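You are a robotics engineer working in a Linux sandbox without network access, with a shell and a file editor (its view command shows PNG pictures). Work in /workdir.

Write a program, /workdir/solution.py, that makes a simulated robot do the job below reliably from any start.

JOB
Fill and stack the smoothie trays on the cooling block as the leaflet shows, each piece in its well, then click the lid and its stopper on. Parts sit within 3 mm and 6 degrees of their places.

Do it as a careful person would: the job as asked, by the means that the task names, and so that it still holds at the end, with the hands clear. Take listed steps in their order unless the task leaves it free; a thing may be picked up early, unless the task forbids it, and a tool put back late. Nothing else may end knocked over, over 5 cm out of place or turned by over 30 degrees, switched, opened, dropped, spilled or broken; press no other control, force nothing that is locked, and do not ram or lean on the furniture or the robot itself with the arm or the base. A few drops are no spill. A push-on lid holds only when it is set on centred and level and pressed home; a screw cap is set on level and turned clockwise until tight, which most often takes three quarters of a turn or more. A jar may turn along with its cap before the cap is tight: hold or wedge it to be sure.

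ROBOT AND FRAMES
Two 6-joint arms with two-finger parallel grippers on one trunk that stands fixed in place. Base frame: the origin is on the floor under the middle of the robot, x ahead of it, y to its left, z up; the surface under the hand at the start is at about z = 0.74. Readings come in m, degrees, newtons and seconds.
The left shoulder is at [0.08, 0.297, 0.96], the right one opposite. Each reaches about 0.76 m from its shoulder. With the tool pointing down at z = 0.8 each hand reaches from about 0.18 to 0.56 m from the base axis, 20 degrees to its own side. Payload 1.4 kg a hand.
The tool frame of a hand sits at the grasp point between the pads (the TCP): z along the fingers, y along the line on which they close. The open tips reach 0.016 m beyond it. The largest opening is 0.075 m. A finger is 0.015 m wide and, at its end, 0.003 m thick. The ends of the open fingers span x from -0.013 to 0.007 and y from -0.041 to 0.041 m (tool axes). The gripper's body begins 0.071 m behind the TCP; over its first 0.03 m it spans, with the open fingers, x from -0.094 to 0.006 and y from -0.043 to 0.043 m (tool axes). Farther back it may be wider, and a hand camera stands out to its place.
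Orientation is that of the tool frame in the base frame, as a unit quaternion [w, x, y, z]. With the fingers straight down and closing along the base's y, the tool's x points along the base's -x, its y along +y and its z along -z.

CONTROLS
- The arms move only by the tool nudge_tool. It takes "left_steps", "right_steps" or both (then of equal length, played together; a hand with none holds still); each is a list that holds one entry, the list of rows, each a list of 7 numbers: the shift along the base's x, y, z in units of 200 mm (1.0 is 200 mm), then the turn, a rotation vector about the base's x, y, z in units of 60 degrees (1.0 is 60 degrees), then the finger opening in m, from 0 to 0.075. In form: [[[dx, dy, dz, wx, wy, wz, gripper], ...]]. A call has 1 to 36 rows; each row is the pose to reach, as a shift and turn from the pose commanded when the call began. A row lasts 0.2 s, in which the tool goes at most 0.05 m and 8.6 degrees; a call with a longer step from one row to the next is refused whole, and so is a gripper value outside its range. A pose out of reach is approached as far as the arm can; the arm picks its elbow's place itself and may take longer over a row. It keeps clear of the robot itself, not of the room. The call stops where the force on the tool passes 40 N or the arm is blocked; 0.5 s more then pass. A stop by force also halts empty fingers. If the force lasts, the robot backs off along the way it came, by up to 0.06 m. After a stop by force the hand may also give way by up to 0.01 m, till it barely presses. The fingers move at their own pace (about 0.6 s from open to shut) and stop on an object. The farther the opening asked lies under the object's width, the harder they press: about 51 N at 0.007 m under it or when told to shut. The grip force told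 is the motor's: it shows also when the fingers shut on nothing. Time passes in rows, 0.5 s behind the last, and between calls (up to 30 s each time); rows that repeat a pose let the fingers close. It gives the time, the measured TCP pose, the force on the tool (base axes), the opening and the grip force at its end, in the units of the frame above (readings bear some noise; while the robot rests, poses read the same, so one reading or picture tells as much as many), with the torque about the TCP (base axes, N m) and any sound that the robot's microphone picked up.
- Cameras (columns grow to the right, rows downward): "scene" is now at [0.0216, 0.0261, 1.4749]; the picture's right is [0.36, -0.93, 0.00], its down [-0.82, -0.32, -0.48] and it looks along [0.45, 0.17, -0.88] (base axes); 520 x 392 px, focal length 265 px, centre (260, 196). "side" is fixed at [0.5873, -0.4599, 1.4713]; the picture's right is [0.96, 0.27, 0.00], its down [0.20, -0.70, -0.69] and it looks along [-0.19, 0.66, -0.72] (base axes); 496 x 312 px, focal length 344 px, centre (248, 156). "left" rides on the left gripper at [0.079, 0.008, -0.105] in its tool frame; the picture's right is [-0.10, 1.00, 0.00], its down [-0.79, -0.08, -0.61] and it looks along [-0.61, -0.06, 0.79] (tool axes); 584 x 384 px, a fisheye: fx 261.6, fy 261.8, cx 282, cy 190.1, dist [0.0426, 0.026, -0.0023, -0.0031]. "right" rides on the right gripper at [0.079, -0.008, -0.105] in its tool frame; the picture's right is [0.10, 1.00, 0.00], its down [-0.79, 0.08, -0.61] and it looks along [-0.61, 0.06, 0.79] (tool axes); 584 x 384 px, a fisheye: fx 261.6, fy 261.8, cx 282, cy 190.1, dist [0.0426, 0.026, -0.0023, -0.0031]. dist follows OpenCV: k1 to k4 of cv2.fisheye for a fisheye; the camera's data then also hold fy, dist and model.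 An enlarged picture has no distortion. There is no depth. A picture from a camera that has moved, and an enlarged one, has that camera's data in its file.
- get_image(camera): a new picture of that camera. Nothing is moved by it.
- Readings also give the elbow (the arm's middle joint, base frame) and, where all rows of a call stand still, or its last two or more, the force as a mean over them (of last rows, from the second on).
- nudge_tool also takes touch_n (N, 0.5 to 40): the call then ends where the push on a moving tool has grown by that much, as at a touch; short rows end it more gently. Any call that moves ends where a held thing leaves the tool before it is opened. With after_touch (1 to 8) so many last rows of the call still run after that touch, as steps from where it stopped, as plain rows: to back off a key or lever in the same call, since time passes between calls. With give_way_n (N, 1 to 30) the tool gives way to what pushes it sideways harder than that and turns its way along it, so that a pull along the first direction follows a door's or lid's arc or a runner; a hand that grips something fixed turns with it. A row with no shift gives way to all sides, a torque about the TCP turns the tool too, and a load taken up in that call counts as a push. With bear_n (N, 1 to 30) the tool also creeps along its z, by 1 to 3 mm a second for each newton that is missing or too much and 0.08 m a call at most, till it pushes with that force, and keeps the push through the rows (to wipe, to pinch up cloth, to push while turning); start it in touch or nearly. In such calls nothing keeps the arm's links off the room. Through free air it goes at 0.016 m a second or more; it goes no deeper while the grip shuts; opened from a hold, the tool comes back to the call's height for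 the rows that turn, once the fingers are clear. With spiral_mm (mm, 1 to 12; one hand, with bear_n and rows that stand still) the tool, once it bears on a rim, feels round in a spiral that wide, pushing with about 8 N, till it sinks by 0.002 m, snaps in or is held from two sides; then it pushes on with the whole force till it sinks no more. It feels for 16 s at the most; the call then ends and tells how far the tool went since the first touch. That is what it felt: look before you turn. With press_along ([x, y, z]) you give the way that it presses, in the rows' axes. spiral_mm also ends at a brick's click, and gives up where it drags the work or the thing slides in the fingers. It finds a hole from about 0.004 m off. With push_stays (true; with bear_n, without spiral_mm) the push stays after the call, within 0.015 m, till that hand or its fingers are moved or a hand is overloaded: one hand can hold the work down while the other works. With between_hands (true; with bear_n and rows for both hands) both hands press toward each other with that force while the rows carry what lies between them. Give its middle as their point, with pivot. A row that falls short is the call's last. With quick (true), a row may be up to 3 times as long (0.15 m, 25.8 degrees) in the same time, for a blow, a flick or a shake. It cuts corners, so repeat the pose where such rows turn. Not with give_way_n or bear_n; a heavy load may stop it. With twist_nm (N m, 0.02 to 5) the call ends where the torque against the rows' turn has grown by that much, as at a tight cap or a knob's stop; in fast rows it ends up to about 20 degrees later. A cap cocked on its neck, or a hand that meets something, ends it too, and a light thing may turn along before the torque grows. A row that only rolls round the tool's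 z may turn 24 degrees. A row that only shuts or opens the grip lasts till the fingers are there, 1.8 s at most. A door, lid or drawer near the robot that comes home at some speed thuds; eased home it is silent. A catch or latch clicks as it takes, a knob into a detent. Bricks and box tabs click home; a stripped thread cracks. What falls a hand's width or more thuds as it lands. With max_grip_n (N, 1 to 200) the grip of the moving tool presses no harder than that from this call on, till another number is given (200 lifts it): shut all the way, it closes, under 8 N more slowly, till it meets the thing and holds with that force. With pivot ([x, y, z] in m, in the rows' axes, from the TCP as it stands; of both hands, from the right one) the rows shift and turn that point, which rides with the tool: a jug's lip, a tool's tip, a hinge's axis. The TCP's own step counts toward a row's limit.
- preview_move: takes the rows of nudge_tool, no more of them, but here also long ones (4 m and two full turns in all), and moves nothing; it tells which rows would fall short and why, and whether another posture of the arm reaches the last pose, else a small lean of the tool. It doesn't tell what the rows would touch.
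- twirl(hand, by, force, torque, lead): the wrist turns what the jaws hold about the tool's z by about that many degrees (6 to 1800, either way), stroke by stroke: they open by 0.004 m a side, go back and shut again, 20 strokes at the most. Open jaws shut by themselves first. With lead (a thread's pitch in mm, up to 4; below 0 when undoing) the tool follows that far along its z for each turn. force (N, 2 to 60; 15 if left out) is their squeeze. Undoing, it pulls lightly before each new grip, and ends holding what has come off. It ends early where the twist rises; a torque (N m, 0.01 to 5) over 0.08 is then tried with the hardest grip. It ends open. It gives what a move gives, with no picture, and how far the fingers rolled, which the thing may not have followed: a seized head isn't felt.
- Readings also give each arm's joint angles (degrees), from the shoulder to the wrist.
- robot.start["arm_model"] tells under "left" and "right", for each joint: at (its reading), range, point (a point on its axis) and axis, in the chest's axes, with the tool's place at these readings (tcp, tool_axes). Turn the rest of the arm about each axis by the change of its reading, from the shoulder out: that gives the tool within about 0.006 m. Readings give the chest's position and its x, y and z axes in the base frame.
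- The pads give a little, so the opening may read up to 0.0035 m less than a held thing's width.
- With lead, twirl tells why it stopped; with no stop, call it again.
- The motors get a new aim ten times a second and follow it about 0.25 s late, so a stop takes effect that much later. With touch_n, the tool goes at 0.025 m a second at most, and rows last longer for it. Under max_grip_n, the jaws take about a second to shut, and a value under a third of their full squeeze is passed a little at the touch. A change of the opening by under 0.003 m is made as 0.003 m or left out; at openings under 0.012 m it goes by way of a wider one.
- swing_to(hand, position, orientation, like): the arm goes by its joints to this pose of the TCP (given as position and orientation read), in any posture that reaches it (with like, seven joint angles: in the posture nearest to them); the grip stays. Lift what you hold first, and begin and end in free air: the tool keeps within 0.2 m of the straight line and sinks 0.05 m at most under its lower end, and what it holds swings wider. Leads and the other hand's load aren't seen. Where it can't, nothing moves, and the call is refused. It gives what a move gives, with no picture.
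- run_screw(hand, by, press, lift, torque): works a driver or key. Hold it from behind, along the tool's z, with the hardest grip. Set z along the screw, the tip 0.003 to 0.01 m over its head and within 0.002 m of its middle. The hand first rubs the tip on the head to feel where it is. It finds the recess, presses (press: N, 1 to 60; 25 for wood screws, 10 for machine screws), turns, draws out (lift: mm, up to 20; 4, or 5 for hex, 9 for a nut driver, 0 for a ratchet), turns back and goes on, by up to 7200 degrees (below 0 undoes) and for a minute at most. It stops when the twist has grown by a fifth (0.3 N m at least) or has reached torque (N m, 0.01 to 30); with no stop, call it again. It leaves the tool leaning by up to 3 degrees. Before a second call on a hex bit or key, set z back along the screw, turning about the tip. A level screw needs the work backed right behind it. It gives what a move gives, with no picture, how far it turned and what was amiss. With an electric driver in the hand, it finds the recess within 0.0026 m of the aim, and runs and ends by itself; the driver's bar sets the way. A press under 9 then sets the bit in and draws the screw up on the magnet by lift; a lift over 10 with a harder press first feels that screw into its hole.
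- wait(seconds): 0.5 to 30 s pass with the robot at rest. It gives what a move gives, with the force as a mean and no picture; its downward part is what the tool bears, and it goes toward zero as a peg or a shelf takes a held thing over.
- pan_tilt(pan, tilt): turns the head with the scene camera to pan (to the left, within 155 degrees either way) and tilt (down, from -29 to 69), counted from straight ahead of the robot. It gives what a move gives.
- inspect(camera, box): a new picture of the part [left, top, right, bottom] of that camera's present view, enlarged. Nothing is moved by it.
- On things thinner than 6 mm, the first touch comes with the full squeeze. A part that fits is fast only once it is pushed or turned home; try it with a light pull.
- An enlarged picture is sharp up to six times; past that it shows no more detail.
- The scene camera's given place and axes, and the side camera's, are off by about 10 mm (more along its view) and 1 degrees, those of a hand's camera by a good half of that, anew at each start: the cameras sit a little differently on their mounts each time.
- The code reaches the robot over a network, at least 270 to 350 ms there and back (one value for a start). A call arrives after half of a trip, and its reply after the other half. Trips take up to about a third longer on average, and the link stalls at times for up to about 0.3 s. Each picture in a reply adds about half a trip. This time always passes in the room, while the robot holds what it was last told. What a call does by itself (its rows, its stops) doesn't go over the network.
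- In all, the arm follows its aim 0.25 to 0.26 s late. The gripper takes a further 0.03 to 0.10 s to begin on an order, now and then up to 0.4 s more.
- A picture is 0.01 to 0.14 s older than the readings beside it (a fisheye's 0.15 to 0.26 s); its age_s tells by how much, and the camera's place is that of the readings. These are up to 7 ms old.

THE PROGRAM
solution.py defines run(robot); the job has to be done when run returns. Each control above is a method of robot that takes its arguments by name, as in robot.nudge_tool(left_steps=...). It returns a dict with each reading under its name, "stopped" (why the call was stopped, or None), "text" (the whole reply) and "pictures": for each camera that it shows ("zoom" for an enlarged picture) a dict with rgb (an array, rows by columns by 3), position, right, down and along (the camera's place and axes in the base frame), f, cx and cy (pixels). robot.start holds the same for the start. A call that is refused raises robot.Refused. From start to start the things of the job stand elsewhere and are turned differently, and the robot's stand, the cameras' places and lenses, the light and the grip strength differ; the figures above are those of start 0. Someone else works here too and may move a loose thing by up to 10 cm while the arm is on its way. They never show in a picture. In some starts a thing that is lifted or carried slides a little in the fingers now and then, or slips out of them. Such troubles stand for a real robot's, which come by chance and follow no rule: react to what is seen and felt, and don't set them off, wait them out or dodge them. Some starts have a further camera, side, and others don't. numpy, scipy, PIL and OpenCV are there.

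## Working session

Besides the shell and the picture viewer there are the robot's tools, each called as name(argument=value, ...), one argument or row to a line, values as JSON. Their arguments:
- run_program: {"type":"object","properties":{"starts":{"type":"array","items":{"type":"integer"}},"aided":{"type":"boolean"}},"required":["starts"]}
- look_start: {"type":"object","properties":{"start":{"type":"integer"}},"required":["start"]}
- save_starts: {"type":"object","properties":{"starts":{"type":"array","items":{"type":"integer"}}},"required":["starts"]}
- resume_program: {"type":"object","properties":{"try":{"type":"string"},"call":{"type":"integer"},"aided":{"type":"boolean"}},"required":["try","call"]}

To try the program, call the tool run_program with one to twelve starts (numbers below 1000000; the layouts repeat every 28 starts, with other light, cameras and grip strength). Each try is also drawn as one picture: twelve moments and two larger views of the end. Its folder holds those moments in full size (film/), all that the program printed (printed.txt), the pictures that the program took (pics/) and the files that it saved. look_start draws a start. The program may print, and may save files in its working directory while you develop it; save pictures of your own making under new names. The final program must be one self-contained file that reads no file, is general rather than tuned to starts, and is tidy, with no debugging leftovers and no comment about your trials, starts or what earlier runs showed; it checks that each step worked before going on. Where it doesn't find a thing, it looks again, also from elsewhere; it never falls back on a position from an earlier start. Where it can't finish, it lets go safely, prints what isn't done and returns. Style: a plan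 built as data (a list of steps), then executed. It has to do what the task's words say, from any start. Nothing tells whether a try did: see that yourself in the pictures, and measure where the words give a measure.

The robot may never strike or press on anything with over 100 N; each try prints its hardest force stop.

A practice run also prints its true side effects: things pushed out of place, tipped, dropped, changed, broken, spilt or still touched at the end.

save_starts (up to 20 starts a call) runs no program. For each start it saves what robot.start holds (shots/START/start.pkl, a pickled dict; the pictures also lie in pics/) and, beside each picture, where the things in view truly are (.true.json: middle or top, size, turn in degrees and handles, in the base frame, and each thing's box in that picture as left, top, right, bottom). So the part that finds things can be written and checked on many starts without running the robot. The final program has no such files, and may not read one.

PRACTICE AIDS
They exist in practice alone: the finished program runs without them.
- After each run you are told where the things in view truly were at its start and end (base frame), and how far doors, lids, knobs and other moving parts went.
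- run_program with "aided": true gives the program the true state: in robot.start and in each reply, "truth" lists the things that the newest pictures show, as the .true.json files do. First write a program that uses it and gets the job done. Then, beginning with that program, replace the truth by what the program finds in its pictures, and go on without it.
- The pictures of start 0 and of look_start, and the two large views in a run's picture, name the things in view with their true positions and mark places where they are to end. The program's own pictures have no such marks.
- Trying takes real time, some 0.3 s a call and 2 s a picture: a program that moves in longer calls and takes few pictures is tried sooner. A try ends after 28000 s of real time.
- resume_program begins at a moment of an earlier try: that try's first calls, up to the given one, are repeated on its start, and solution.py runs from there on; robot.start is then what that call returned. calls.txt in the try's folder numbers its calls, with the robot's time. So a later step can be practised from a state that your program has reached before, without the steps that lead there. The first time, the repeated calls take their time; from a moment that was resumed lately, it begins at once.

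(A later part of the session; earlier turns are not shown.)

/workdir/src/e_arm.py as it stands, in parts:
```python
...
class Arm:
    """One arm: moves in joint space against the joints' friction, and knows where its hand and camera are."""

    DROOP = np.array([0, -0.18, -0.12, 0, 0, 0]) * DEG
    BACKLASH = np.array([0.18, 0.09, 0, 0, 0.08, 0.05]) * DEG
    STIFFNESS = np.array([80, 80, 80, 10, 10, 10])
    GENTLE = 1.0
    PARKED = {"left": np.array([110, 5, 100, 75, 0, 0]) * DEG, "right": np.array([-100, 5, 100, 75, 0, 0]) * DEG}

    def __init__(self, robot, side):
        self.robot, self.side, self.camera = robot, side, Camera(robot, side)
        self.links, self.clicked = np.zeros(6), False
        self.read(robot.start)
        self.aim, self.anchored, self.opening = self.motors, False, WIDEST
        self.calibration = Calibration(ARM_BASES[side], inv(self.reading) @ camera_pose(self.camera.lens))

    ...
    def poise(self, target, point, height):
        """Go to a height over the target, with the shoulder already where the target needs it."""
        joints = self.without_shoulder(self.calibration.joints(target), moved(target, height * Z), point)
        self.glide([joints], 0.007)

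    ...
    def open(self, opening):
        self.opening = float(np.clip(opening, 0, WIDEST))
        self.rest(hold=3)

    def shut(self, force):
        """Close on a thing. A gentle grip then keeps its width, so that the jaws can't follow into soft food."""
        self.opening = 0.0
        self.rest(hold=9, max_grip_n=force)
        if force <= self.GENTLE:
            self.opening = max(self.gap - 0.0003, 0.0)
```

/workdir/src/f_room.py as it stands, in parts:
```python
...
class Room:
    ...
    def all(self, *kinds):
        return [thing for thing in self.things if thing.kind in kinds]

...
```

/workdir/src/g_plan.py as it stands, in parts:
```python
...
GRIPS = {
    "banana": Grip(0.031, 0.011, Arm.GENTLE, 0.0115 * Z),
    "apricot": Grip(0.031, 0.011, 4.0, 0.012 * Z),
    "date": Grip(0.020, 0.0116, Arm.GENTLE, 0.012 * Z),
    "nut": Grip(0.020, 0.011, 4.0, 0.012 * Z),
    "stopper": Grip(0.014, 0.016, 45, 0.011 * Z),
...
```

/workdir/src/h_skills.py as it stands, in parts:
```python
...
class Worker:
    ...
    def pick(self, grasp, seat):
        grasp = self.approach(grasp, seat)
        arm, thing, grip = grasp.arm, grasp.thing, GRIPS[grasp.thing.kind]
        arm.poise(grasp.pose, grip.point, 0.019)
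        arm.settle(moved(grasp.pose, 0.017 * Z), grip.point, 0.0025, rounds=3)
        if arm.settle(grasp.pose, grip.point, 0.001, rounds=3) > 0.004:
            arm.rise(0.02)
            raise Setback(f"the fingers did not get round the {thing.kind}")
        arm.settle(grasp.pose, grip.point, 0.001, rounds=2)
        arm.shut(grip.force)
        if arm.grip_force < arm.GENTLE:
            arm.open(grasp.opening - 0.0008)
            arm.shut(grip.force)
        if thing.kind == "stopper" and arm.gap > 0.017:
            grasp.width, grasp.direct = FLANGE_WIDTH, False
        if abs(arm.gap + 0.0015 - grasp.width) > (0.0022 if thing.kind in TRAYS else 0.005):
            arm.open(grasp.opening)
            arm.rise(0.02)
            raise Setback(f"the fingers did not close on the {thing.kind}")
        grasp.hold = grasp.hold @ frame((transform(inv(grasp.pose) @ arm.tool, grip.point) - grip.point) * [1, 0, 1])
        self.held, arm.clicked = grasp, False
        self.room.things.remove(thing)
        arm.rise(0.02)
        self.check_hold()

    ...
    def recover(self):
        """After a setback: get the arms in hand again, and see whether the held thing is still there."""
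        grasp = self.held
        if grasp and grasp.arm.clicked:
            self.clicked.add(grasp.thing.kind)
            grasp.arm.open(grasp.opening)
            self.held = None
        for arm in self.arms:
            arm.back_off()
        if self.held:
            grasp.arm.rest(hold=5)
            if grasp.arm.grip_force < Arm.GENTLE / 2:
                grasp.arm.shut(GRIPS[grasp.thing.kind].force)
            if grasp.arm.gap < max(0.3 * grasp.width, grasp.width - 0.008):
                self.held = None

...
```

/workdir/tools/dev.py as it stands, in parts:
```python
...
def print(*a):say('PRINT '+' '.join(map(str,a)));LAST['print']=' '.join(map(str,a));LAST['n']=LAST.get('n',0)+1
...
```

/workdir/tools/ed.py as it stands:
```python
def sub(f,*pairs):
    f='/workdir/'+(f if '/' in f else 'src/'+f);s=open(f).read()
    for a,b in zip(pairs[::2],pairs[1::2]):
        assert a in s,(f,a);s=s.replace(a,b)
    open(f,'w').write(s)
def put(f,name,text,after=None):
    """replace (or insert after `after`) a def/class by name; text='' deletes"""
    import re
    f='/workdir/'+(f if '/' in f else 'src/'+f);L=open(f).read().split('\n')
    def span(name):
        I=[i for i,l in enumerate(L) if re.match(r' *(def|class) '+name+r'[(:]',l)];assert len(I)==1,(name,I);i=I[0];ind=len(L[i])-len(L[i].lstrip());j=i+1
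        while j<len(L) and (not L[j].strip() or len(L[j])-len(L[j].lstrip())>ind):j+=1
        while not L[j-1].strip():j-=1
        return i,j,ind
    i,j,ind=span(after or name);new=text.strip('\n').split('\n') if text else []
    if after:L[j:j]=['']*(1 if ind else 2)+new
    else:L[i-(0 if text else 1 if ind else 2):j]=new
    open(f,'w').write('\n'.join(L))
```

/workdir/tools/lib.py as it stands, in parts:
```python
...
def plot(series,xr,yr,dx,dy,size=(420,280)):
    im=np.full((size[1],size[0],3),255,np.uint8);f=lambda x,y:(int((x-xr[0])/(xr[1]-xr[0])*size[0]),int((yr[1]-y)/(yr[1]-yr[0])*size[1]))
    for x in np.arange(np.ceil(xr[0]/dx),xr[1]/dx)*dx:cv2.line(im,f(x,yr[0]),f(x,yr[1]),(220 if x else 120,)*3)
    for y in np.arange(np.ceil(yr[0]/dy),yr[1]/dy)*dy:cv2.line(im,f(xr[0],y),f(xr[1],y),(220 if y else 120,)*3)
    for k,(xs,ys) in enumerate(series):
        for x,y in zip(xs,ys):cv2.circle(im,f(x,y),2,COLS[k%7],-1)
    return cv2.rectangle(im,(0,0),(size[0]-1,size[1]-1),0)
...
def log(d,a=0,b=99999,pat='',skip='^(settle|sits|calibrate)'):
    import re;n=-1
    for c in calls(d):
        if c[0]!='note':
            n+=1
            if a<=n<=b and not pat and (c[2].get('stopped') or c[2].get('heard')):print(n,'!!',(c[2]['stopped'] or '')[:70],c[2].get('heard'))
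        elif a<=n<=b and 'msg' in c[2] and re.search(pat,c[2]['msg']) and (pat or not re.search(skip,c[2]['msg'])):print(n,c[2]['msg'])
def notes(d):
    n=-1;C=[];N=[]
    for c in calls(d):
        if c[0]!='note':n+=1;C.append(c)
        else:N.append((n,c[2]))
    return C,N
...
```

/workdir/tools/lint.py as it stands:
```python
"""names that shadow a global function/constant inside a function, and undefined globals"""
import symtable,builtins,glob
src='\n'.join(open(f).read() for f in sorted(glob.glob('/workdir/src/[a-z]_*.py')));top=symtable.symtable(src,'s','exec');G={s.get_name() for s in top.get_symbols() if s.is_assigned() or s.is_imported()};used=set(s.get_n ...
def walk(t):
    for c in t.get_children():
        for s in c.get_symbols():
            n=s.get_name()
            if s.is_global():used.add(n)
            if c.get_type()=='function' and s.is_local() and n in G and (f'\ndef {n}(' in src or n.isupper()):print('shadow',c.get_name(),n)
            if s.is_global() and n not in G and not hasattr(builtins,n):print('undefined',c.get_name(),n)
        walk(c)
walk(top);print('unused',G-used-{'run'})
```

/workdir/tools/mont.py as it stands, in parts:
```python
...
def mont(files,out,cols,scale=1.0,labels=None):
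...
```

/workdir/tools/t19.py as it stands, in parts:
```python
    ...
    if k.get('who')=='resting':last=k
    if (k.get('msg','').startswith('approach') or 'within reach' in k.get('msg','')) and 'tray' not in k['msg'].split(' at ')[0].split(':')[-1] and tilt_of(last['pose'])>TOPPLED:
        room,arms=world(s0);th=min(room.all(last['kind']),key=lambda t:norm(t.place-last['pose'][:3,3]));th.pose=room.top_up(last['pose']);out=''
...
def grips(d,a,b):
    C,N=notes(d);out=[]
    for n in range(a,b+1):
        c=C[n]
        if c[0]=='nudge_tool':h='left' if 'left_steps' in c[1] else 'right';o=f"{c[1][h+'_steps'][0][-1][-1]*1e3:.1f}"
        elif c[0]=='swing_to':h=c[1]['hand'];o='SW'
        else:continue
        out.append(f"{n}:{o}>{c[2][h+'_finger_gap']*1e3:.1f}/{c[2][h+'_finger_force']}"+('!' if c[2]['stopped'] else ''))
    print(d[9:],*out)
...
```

```bash
cd /workdir && tools/r <<'E'
from ed import *
sub('e_arm.py','''        """Close on a thing. A gentle grip then keeps its width, so that the jaws can't follow into soft food."""
''','','''        if force <= self.GENTLE:
            self.opening = max(self.gap - 0.0003, 0.0)
''','','''    GENTLE = 1.0
''','')
sub('g_plan.py','Arm.GENTLE','1.0')
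sub('h_skills.py','arm.grip_force < arm.GENTLE','arm.grip_force < 1.0','''            if grasp.arm.grip_force < Arm.GENTLE / 2:
                grasp.arm.shut(GRIPS[grasp.thing.kind].force)
''','')
from t19 import *
rows=[]
for d in sorted(glob.glob('runs/03[0239]_*')):
    d=d[5:];C,N=notes(d)
    for n,k in N:
        m=k.get('msg','')
        if m.startswith('approach'):kind=m.split()[2];w=float(m.split(' w ')[1].split()[0]);tilt=float(m.split('tilt ')[1].split()[0])
        if m.startswith('shut') and kind in('banana','date') and w in(.031,.02) and tilt<5:
            h='left' if 'left_steps' in C[n][1] else 'right';O=[(c[1][h+'_steps'][0][-1][-1],c[2][h+'_finger_gap']) for c in C[:n] if c[0]=='nudge_tool' and h+'_steps' in c[1]]
            prev=[o for o in O if o[0]!=O[-1][0]][-1]
            rows.append((kind=='date',prev[0]*1e3,O[-1][0]*1e3,O[-1][1]*1e3,C[n][2][h+'_finger_gap']*1e3,C[n][2][h+'_finger_force'],int(d.split('start')[1]),n))
R=np.array(rows);pickle.dump(R,open('/tmp/grips.pkl','wb'))
for key in sorted(set(map(tuple,R[:,1:3].round(1).tolist()))):
    r=R[(R[:,1:3].round(1)==key).all(1)];e=r[:,3]-r[:,2]
    if len(r)>2:print(key,len(r),np.percentile(e,[0,25,50,75,100]))
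mont([plot([(R[R[:,0]==0,3],R[R[:,0]==0,4])],(39,43),(25,31),1,1),plot([(R[R[:,0]==1,3],R[R[:,0]==1,4])],(29,33),(16,21),1,1),plot([(R[R[:,0]==0,3],R[R[:,0]==0,5])],(39,43),(0,8),1,1),plot([(R[R[:,0]==1,3],R[R[:,0]==1,5])],(29,33),(0,8),1,1)],'v/a.png',2,.9)
E
```

```text
(0.0, 18.3) 4 [-0.1   0.05  0.2   0.35  0.5 ]
(0.0, 30.8) 3 [-0.1  -0.1  -0.1  -0.05 -0.  ]
(0.0, 31.6) 30 [-0.6  -0.38  0.2   0.37  0.6 ]
(0.0, 42.0) 61 [-0.6 -0.4 -0.2  0.2  0.5]
(18.7, 31.6) 4 [0.4  0.4  0.4  0.42 0.5 ]
(18.9, 31.6) 4 [-0.5  -0.43 -0.4  -0.15  0.6 ]
(22.0, 31.6) 38 [-0.4 -0.2 -0.1 -0.1  0. ]
(28.8, 42.0) 6 [0.1  0.13 0.2  0.2  0.3 ]
(28.9, 42.0) 5 [-0.4  0.1  0.1  0.2  0.3]
(29.0, 42.0) 5 [0.2 0.2 0.3 0.4 0.5]
(29.1, 42.0) 7 [-0.4  -0.05  0.3   0.4   0.4 ]
(29.2, 42.0) 5 [-0.6 -0.5 -0.4 -0.4 -0.3]
(29.3, 42.0) 6 [-0.4  -0.4  -0.4  -0.32  0.5 ]
(29.4, 42.0) 7 [-0.4 -0.4 -0.3 -0.3 -0.2]
(29.5, 42.0) 3 [-0.2  -0.15 -0.1  -0.1  -0.1 ]
(31.0, 31.6) 4 [-1.2  -0.45 -0.2  -0.2  -0.2 ]
(31.0, 42.0) 9 [-0.5  0.   0.2  0.4  0.5]
(31.6, 42.0) 34 [-0.4   0.    0.3   0.38  0.6 ]
(42.0, 31.6) 6 [-2.3  -1.48 -1.3  -0.15  0.2 ]
(51.0, 31.6) 3 [-0.1   0.1   0.3   0.65  1.  ]
(51.6, 31.6) 8 [-2.2  -1.83 -1.6  -0.18  0.6 ]
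(51.6, 42.0) 8 [-0.8  -0.7  -0.7  -0.17  0.1 ]
(75.0, 31.6) 6 [-0.4  -0.18 -0.1   0.05  0.5 ]
(75.0, 42.0) 3 [0.   0.   0.   0.05 0.1 ]
```

View /workdir/v/a.png

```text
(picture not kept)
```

```bash
cd /workdir && tools/r <<'E'
from ed import *
sub('h_skills.py','''        arm.poise(grasp.pose, grip.point, 0.019)
''','''        if abs(arm.gap - grasp.opening) > 0.0007:
            arm.open(grasp.opening - 0.008)
        arm.opening = grasp.opening
        arm.poise(grasp.pose, grip.point, 0.019)
''')
from t19 import *
S='^(settle|sits|push|lowered|sight|survey|===)'
print(153);log('039_start153',583,680,skip=S)
print(161);log('039_start161',670,680,skip='^(settle|sits|push|lowered|sight)')
E
```

```text
153
585 resting date sup 0.78 [431.5 -189.1 758.3] yaw -175 tilt 0.1 floors [0.750]
585 approach right date at [431.5 -189.1 758.3] yaw -175 tilt 0.1 cost 5.2 w 0.02 lean 0 direct False
589 shut gap 19.5 force 0.8
591 shut gap 18.6 force 6.4
593 check_hold date sup 0.10 d [0.2 0.3 0.0 0.0 -0.5 2.4]
593 PRINT date in the pink tray (long 2): the date is not in the hand as it should be
595 shut gap 0.0 force 8.8
602 choose right date at [433.0 -187.7 758.0] yaw -176 tilt 0.0 cost 7.9 w 0.04 lean 0 direct False
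606 resting date sup 0.69 [431.8 -187.1 757.7] yaw -175 tilt 62.7 floors [0.750]
609 resting date sup 0.73 [430.3 -188.4 757.2] yaw 4 tilt 64.6 floors [0.750]
612 resting date sup 0.86 [430.8 -187.2 757.9] yaw 4 tilt 66.9 floors [0.750]
612 approach right date at [430.8 -187.2 757.9] yaw 4 tilt 66.9 cost 9.3 w 0.04 lean 8 direct False
616 shut gap 39.0 force 3.5
618 check_hold date sup 0.83 d [-0.6 0.2 0.3 0.5 1.1 -0.4]
620 carried to [384.5 -4.0 758.5] yaw 135 tilt 15.0 lean 46
621 check_hold date sup 0.83 d [-0.2 0.0 0.3 0.1 0.0 0.0]
632 choose left date at [384.6 -4.9 758.0] yaw 140 tilt 0.0 cost 4.3 w 0.02 lean 22 direct True
636 resting date sup 0.79 [387.4 -2.7 757.9] yaw 139 tilt 66.0 floors [0.750]
639 resting date sup 0.79 [383.1 -3.8 757.8] yaw 139 tilt 69.0 floors [0.750]
639 approach left date at [383.1 -3.8 757.8] yaw 139 tilt 69.0 cost 10.5 w 0.04 lean 10 direct False
643 shut gap 39.4 force 1.6
645 check_hold date sup 0.86 d [-0.9 -0.2 0.1 0.0 -1.2 -0.4]
647 carried to [384.5 -4.0 758.4] yaw -0 tilt 30.0 lean 29
648 check_hold date sup 0.79 d [-0.1 -0.0 0.0 0.4 -1.4 -0.0]
660 choose left date at [384.6 -1.5 758.0] yaw 177 tilt 0.0 cost 6.4 w 0.02 lean 22 direct True
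664 resting date sup 0.73 [387.9 0.2 757.8] yaw -3 tilt 62.6 floors [0.750]
667 resting date sup 0.72 [384.5 0.5 758.1] yaw -3 tilt 61.7 floors [0.750]
667 approach left date at [384.5 0.5 758.1] yaw -3 tilt 61.7 cost 9.1 w 0.04 lean 3 direct False
671 shut gap 39.0 force 1.9
673 check_hold date sup 0.85 d [-1.1 0.0 0.0 0.0 0.4 0.6]
675 carried to [384.5 -4.0 758.7] yaw 136 tilt 61.7 lean 2
676 check_hold date sup 0.91 d [-0.1 0.0 0.1 0.0 0.1 -0.0]
161
671 check_hold date sup 0.65 d [-0.2 0.1 0.0 -0.2 0.4 0.6]
674 check_hold date sup 0.58 d [0.0 0.0 0.0 -0.4 -0.1 -0.4]
```

```bash
cd /workdir && wc -l src/*.py && tools/r tools/lint.py && cat src/a_base.py src/b_parts.py
```

```text
  110 src/a_base.py
  138 src/b_parts.py
  311 src/c_vision.py
  106 src/d_chain.py
  213 src/e_arm.py
  332 src/f_room.py
  225 src/g_plan.py
  429 src/h_skills.py
   52 src/y_steps.py
 1916 total
undefined top self
unused {'SIDE'}
"""Fill and stack the smoothie trays on the cooling block, then click the lid and its stopper on.

The head camera finds the parts by fitting their shapes to picture edges. Each arm is calibrated
against those parts with its hand camera, and every grasp and placement is aimed and checked by sight.
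Poses are 4x4 matrices; lengths are in metres and angles in radians unless a name says otherwise.
"""
from collections import Counter, namedtuple
from contextlib import suppress
from dataclasses import dataclass, field
from itertools import product

import cv2
import numpy as np
from numpy.linalg import inv, norm
from scipy import ndimage
from scipy.optimize import least_squares
from scipy.spatial.transform import Rotation

DEG = np.pi / 180
X, Y, Z = np.eye(3)


class Setback(Exception):
    """A step did not work out; it may be tried again after a fresh look."""


# ---------------------------------------------------------------- geometry

def rotation(vectors):
    vectors = np.array(vectors, float)
    return Rotation.from_rotvec(vectors.reshape(-1, 3)).as_matrix().reshape(*vectors.shape, 3)


def rotvec(matrix):
    return Rotation.from_matrix(matrix[..., :3, :3]).as_rotvec()


def frame(position=(0, 0, 0), axes=np.eye(3)):
    pose = np.zeros((*np.broadcast_shapes(np.shape(position)[:-1], np.shape(axes)[:-2]), 4, 4))
    pose[..., :3, :3], pose[..., :3, 3], pose[..., 3, 3] = axes, position, 1
    return pose


def turn(axis, angle):
    return frame(axes=rotation(np.multiply.outer(angle, axis)))


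def moved(pose, shift=(0, 0, 0), spin=(0, 0, 0)):
    """The pose shifted, and turned about its own origin, in the outer frame's axes."""
    return frame(pose[..., :3, 3] + shift, rotation(spin) @ pose[..., :3, :3])


def difference(target, pose):
    """The shift and spin that take pose to target."""
    return target[..., :3, 3] - pose[..., :3, 3], rotvec(target @ inv(pose))


def transform(pose, points):
    shift = pose[:3, 3] if pose.ndim == 2 else pose[..., None, :3, 3]
    return np.asarray(points) @ np.swapaxes(pose[..., :3, :3], -1, -2) + shift


def tilt_of(pose):
    return np.arccos(np.clip(np.abs(pose[..., 2, 2]), 0, 1))


def yaw_of(pose):
    return np.arctan2(pose[1, 0], pose[0, 0])


def level(position, yaw=0.0):
    return frame(position, rotation(Z * yaw))


def unit(vectors):
    return vectors / np.maximum(norm(vectors, axis=-1, keepdims=True), 1e-12)


def circle(radius, z, centre=(0, 0), count=24):
    """Points and outward normals of a level circle."""
    angles = np.arange(count) * 2 * np.pi / count
    normals = np.c_[np.cos(angles), np.sin(angles), np.zeros(count)]
    return normals * radius + [*centre, z], normals


def rectangle(half, corner, z, centre=(0, 0), spacing=0.005):
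    """Points and outward normals of the straight sides of a level rectangle with rounded corners."""
    points, normals = [], []
    for normal in (X, Y, -X, -Y):
        along = np.cross(Z, normal)
        length = np.abs(along[:2]) @ half - corner
        for step in np.linspace(-length, length, int(2 * length / spacing) + 1):
            points.append(normal * (np.abs(normal[:2]) @ half) + along * step + [*centre, z])
            normals.append(normal)
    return np.array(points), np.array(normals)


def lathe(profile, count=24):
    return np.vstack([circle(radius, z, count=count)[0] for radius, z in profile])


def box(low, high):
    return np.array(list(product(*zip(low, high))), float)


def tiles(low, high, size=0.04):
    """A box cut into smaller ones, side by side."""
    xs, ys = (np.linspace(low[k], high[k], int((high[k] - low[k]) / size) + 2) for k in (0, 1))
    return [box((xs[i], ys[j], low[2]), (xs[i + 1], ys[j + 1], high[2]))
            for i, j in product(range(len(xs) - 1), range(len(ys) - 1))]

# ---------------------------------------------------------------- the parts

TABLE_Z = 0.74
BOARD_Z = TABLE_Z + 0.010
RIM_HALF = np.array([0.090, 0.0625])
WALL = 0.003
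BLOCK_HEIGHT = 0.030
TRAY_HEIGHT = 0.036
TRAY_PITCH = 0.031
WELL_RIDGE_Z, WELL_FLOOR_Z = -0.0253, -0.0286
WELLS = {"middle": (0, 0), "round 1": (-0.052, 0.027), "round 2": (0.052, -0.027),
         "long 1": (0.050, 0.029), "long 2": (-0.050, -0.029)}
LID_HEIGHT = 0.007
KNOB_RADIUS, KNOB_HEIGHT, HOLE_RADIUS = 0.019, 0.014, 0.0062

# Each material lies along a streak in (log R/G, log G/B), counted from the table's colour: end, end, width.
COLOURS = {
    "grey": ((-0.01, 0.01), (0.08, -0.06), 0.05),
    "wood": ((0.16, 0.22), (0.29, 0.48), 0.035),
    "banana": ((0.08, 0.17), (0.14, 0.42), 0.04),
    "nut": ((0.27, 0.22), (0.42, 0.41), 0.04),
    "apricot": ((0.56, 0.48), (0.68, 1.08), 0.08),
    "date": ((0.22, 0.0), (0.46, 0.12), 0.055),
    "pink": ((0.30, -0.13), (0.75, -0.24), 0.08),
    "yellow": ((0.22, 0.72), (0.33, 1.85), 0.08),
    "green": ((-0.20, 0.20), (-0.67, 0.66), 0.09),
    "blue": ((-0.20, -0.33), (-0.80, -0.62), 0.12),
}


@dataclass(eq=False)
class Shape:
    """A part's look: convex solids seen by their outline, and level edges that are bright on their inner side."""
    colour: str
    radius: float
    solids: list = field(default_factory=list)
    edges: list = field(default_factory=list)
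    roughness: float = 0.00018


def inward(edge):
    return edge[0], -edge[1]


def rim_edges():
    return [rectangle(RIM_HALF, 0.008, 0), inward(rectangle(RIM_HALF - WALL, 0.006, 0))]


def well_edges():
    edges = []
    for name, centre in WELLS.items():
        if name.startswith("long"):
            edges += [rectangle((0.0240, 0.0140), 0.006, WELL_RIDGE_Z, centre, 0.007),
                      inward(rectangle((0.0218, 0.0118), 0.004, WELL_RIDGE_Z, centre, 0.007))]
        else:
            edges += [circle(0.0194, WELL_RIDGE_Z, centre, 16), inward(circle(0.0172, WELL_RIDGE_Z, centre, 16))]
    return edges


def mirrored(profile):
    return profile + [(radius, -z) for radius, z in profile if z]


OBLONG = np.array([(x, size * side * y, size * z) for side in (1, -1)
                   for size, x in mirrored([(1, 0), (0.96, 0.006), (0.82, 0.0146), (0.39, 0.020)])
                   for y, z in mirrored([(0.010, 0.0005), (0.0072, 0.0055), (0.003, 0.008)])])
SHAPES = {
    "block": Shape("blue", 0.11, edges=rim_edges()),
    "yellow tray": Shape("yellow", 0.11, edges=rim_edges() + well_edges()),
    "green tray": Shape("green", 0.11, edges=rim_edges() + well_edges()),
    "pink tray": Shape("pink", 0.11, edges=rim_edges() + well_edges()),
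    "lid": Shape("grey", 0.11, edges=[rectangle(RIM_HALF, 0.008, 0, spacing=0.003), circle(KNOB_RADIUS, KNOB_HEIGHT - 0.001),
                                      inward(circle(HOLE_RADIUS, KNOB_HEIGHT - 0.0008))]),
    "banana": Shape("banana", 0.018, [lathe(mirrored([(0.0149, 0.0077), (0.0132, 0.010)]))],
                    [circle(0.0148, 0.0077, count=40), circle(0.0132, 0.010, count=60)], 0.0004),
    "apricot": Shape("apricot", 0.017, [lathe(mirrored([(0.015, 0.001), (0.0143, 0.0038), (0.0108, 0.008)]))], [], 0.0003),
    "date": Shape("date", 0.021, [OBLONG * [1, 0.955, 1]], [], 0.0003),
    "nut": Shape("nut", 0.021, [OBLONG * 1.005], [], 0.0003),
    "stopper": Shape("blue", 0.016, [lathe([(0.011, 0), (0.011, 0.00325), (0.00725, 0.0053)]),
                                     lathe([(0.00725, 0.003), (0.0069, 0.0153), (0.0061, 0.016)]),
                                     lathe([(0.0046, -0.0053), (0.0059, -0.0041), (0.0059, 0.001)])]),
}
KNOB_RINGS = [circle(radius, z, count=60) for radius, z in ((KNOB_RADIUS, -KNOB_HEIGHT), (KNOB_RADIUS, -0.0014), (0.0176, 0), (0.0073, 0))]
KNOB = Shape("grey", KNOB_RADIUS, edges=KNOB_RINGS + [inward(ring) for ring in KNOB_RINGS], roughness=0.00012)
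TRAYS = ("yellow tray", "green tray", "pink tray")
PIECES = ("banana", "apricot", "date", "nut")
SMALL = (*PIECES, "stopper")
ROUND = ("banana", "apricot", "stopper")
TOPPLED = 48 * DEG
TOPPLED_REST = {"banana": [79], "apricot": [75], "date": [64], "nut": [64], "stopper": [40, 109]}


def tray_body(height, floor_z):
    (long, short), body = RIM_HALF, tiles((*-RIM_HALF, -height), (*RIM_HALF, floor_z))
    walls = tiles((-long, short - WALL, floor_z), (long, short, 0)) + tiles((long - WALL, -short, floor_z), (long, short, 0))
    return body + walls + [wall * [-1, -1, 1] for wall in walls]


# The room that each part takes up, as convex solids.
BODIES = {
    **{kind: SHAPES[kind].solids for kind in PIECES},
    "stopper": SHAPES["stopper"].solids + [lathe([(0.005, -0.0063), (0.006, 0)])],
    **{kind: tray_body(TRAY_HEIGHT, WELL_FLOOR_Z) for kind in TRAYS},
    "block": tray_body(BLOCK_HEIGHT, -0.0055),
    "lid": tiles((*-RIM_HALF, -LID_HEIGHT), (*RIM_HALF, 0)) + [lathe([(KNOB_RADIUS, 0), (KNOB_RADIUS, KNOB_HEIGHT)])],
    "holder": [lathe([(0.011, -0.004), (0.011, 0.004)])],
}

# Cross-sections of a finger in the tool frame: z, least x, greatest x, inner and outer face beyond the pad.
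FINGER = np.array([(0.016, -0.0054, 0.0060, 0.0, 0.00275), (-0.0118, -0.0298, 0.0065, 0.00016, 0.0074),
                   (-0.044, -0.058, 0.0070, 0.00036, 0.0204), (-0.058, -0.092, 0.0070, 0.0004, 0.027)])
TIPS = np.array([0, 0, 0.016])
WIDEST = 0.075
PALM = box((-0.094, -0.047, -0.087), (0.007, 0.047, -0.054))
HAND_CAMERA = lathe([(0.0, -0.092), (0.021, -0.098), (0.026, -0.115)], 8) + 0.079 * X


def finger_solids(gap, sections=FINGER):
    rings = [[(x, gap / 2 + y, z) for x in (low, high) for y in faces] for z, low, high, *faces in sections]
    return [np.vstack(pair) * [1, side, 1] for pair in zip(rings, rings[1:]) for side in (1, -1)]




# ---------------------------------------------------------------- the surroundings

BOARD_HALF = np.array([0.164, 0.144])
USUAL_TOP = {"block": TABLE_Z + BLOCK_HEIGHT, "lid": BOARD_Z + LID_HEIGHT, **dict.fromkeys(TRAYS, BOARD_Z + TRAY_HEIGHT)}
FLOOR_Z = {"block": -0.0055, **dict.fromkeys(TRAYS, WELL_FLOOR_Z), "lid": 0.0}
RISE = {"block": 0.0, **dict.fromkeys(TRAYS, TRAY_PITCH), "lid": 0.004}
FOOT = {**dict.fromkeys(TRAYS, 0.005), "lid": 0.003, "stopper": 0.0053}
HEAD_POSES = [(18, 58), (-25, 55), (50, 55)]

# The plate that carries the arms, and the leaflet that leans back behind the board (from the board's middle).
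PLATE_EDGE, PLATE_TOP = 0.16, 0.87
PLATE = box((-0.2, -0.42, TABLE_Z), (PLATE_EDGE, 0.42, PLATE_TOP))
LEAFLET = [box((0.185 + 0.54 * z, 0.05, z), (0.2 + 0.54 * z, 0.49, z + 0.02)) for z in np.arange(0, 0.3, 0.02)]
```

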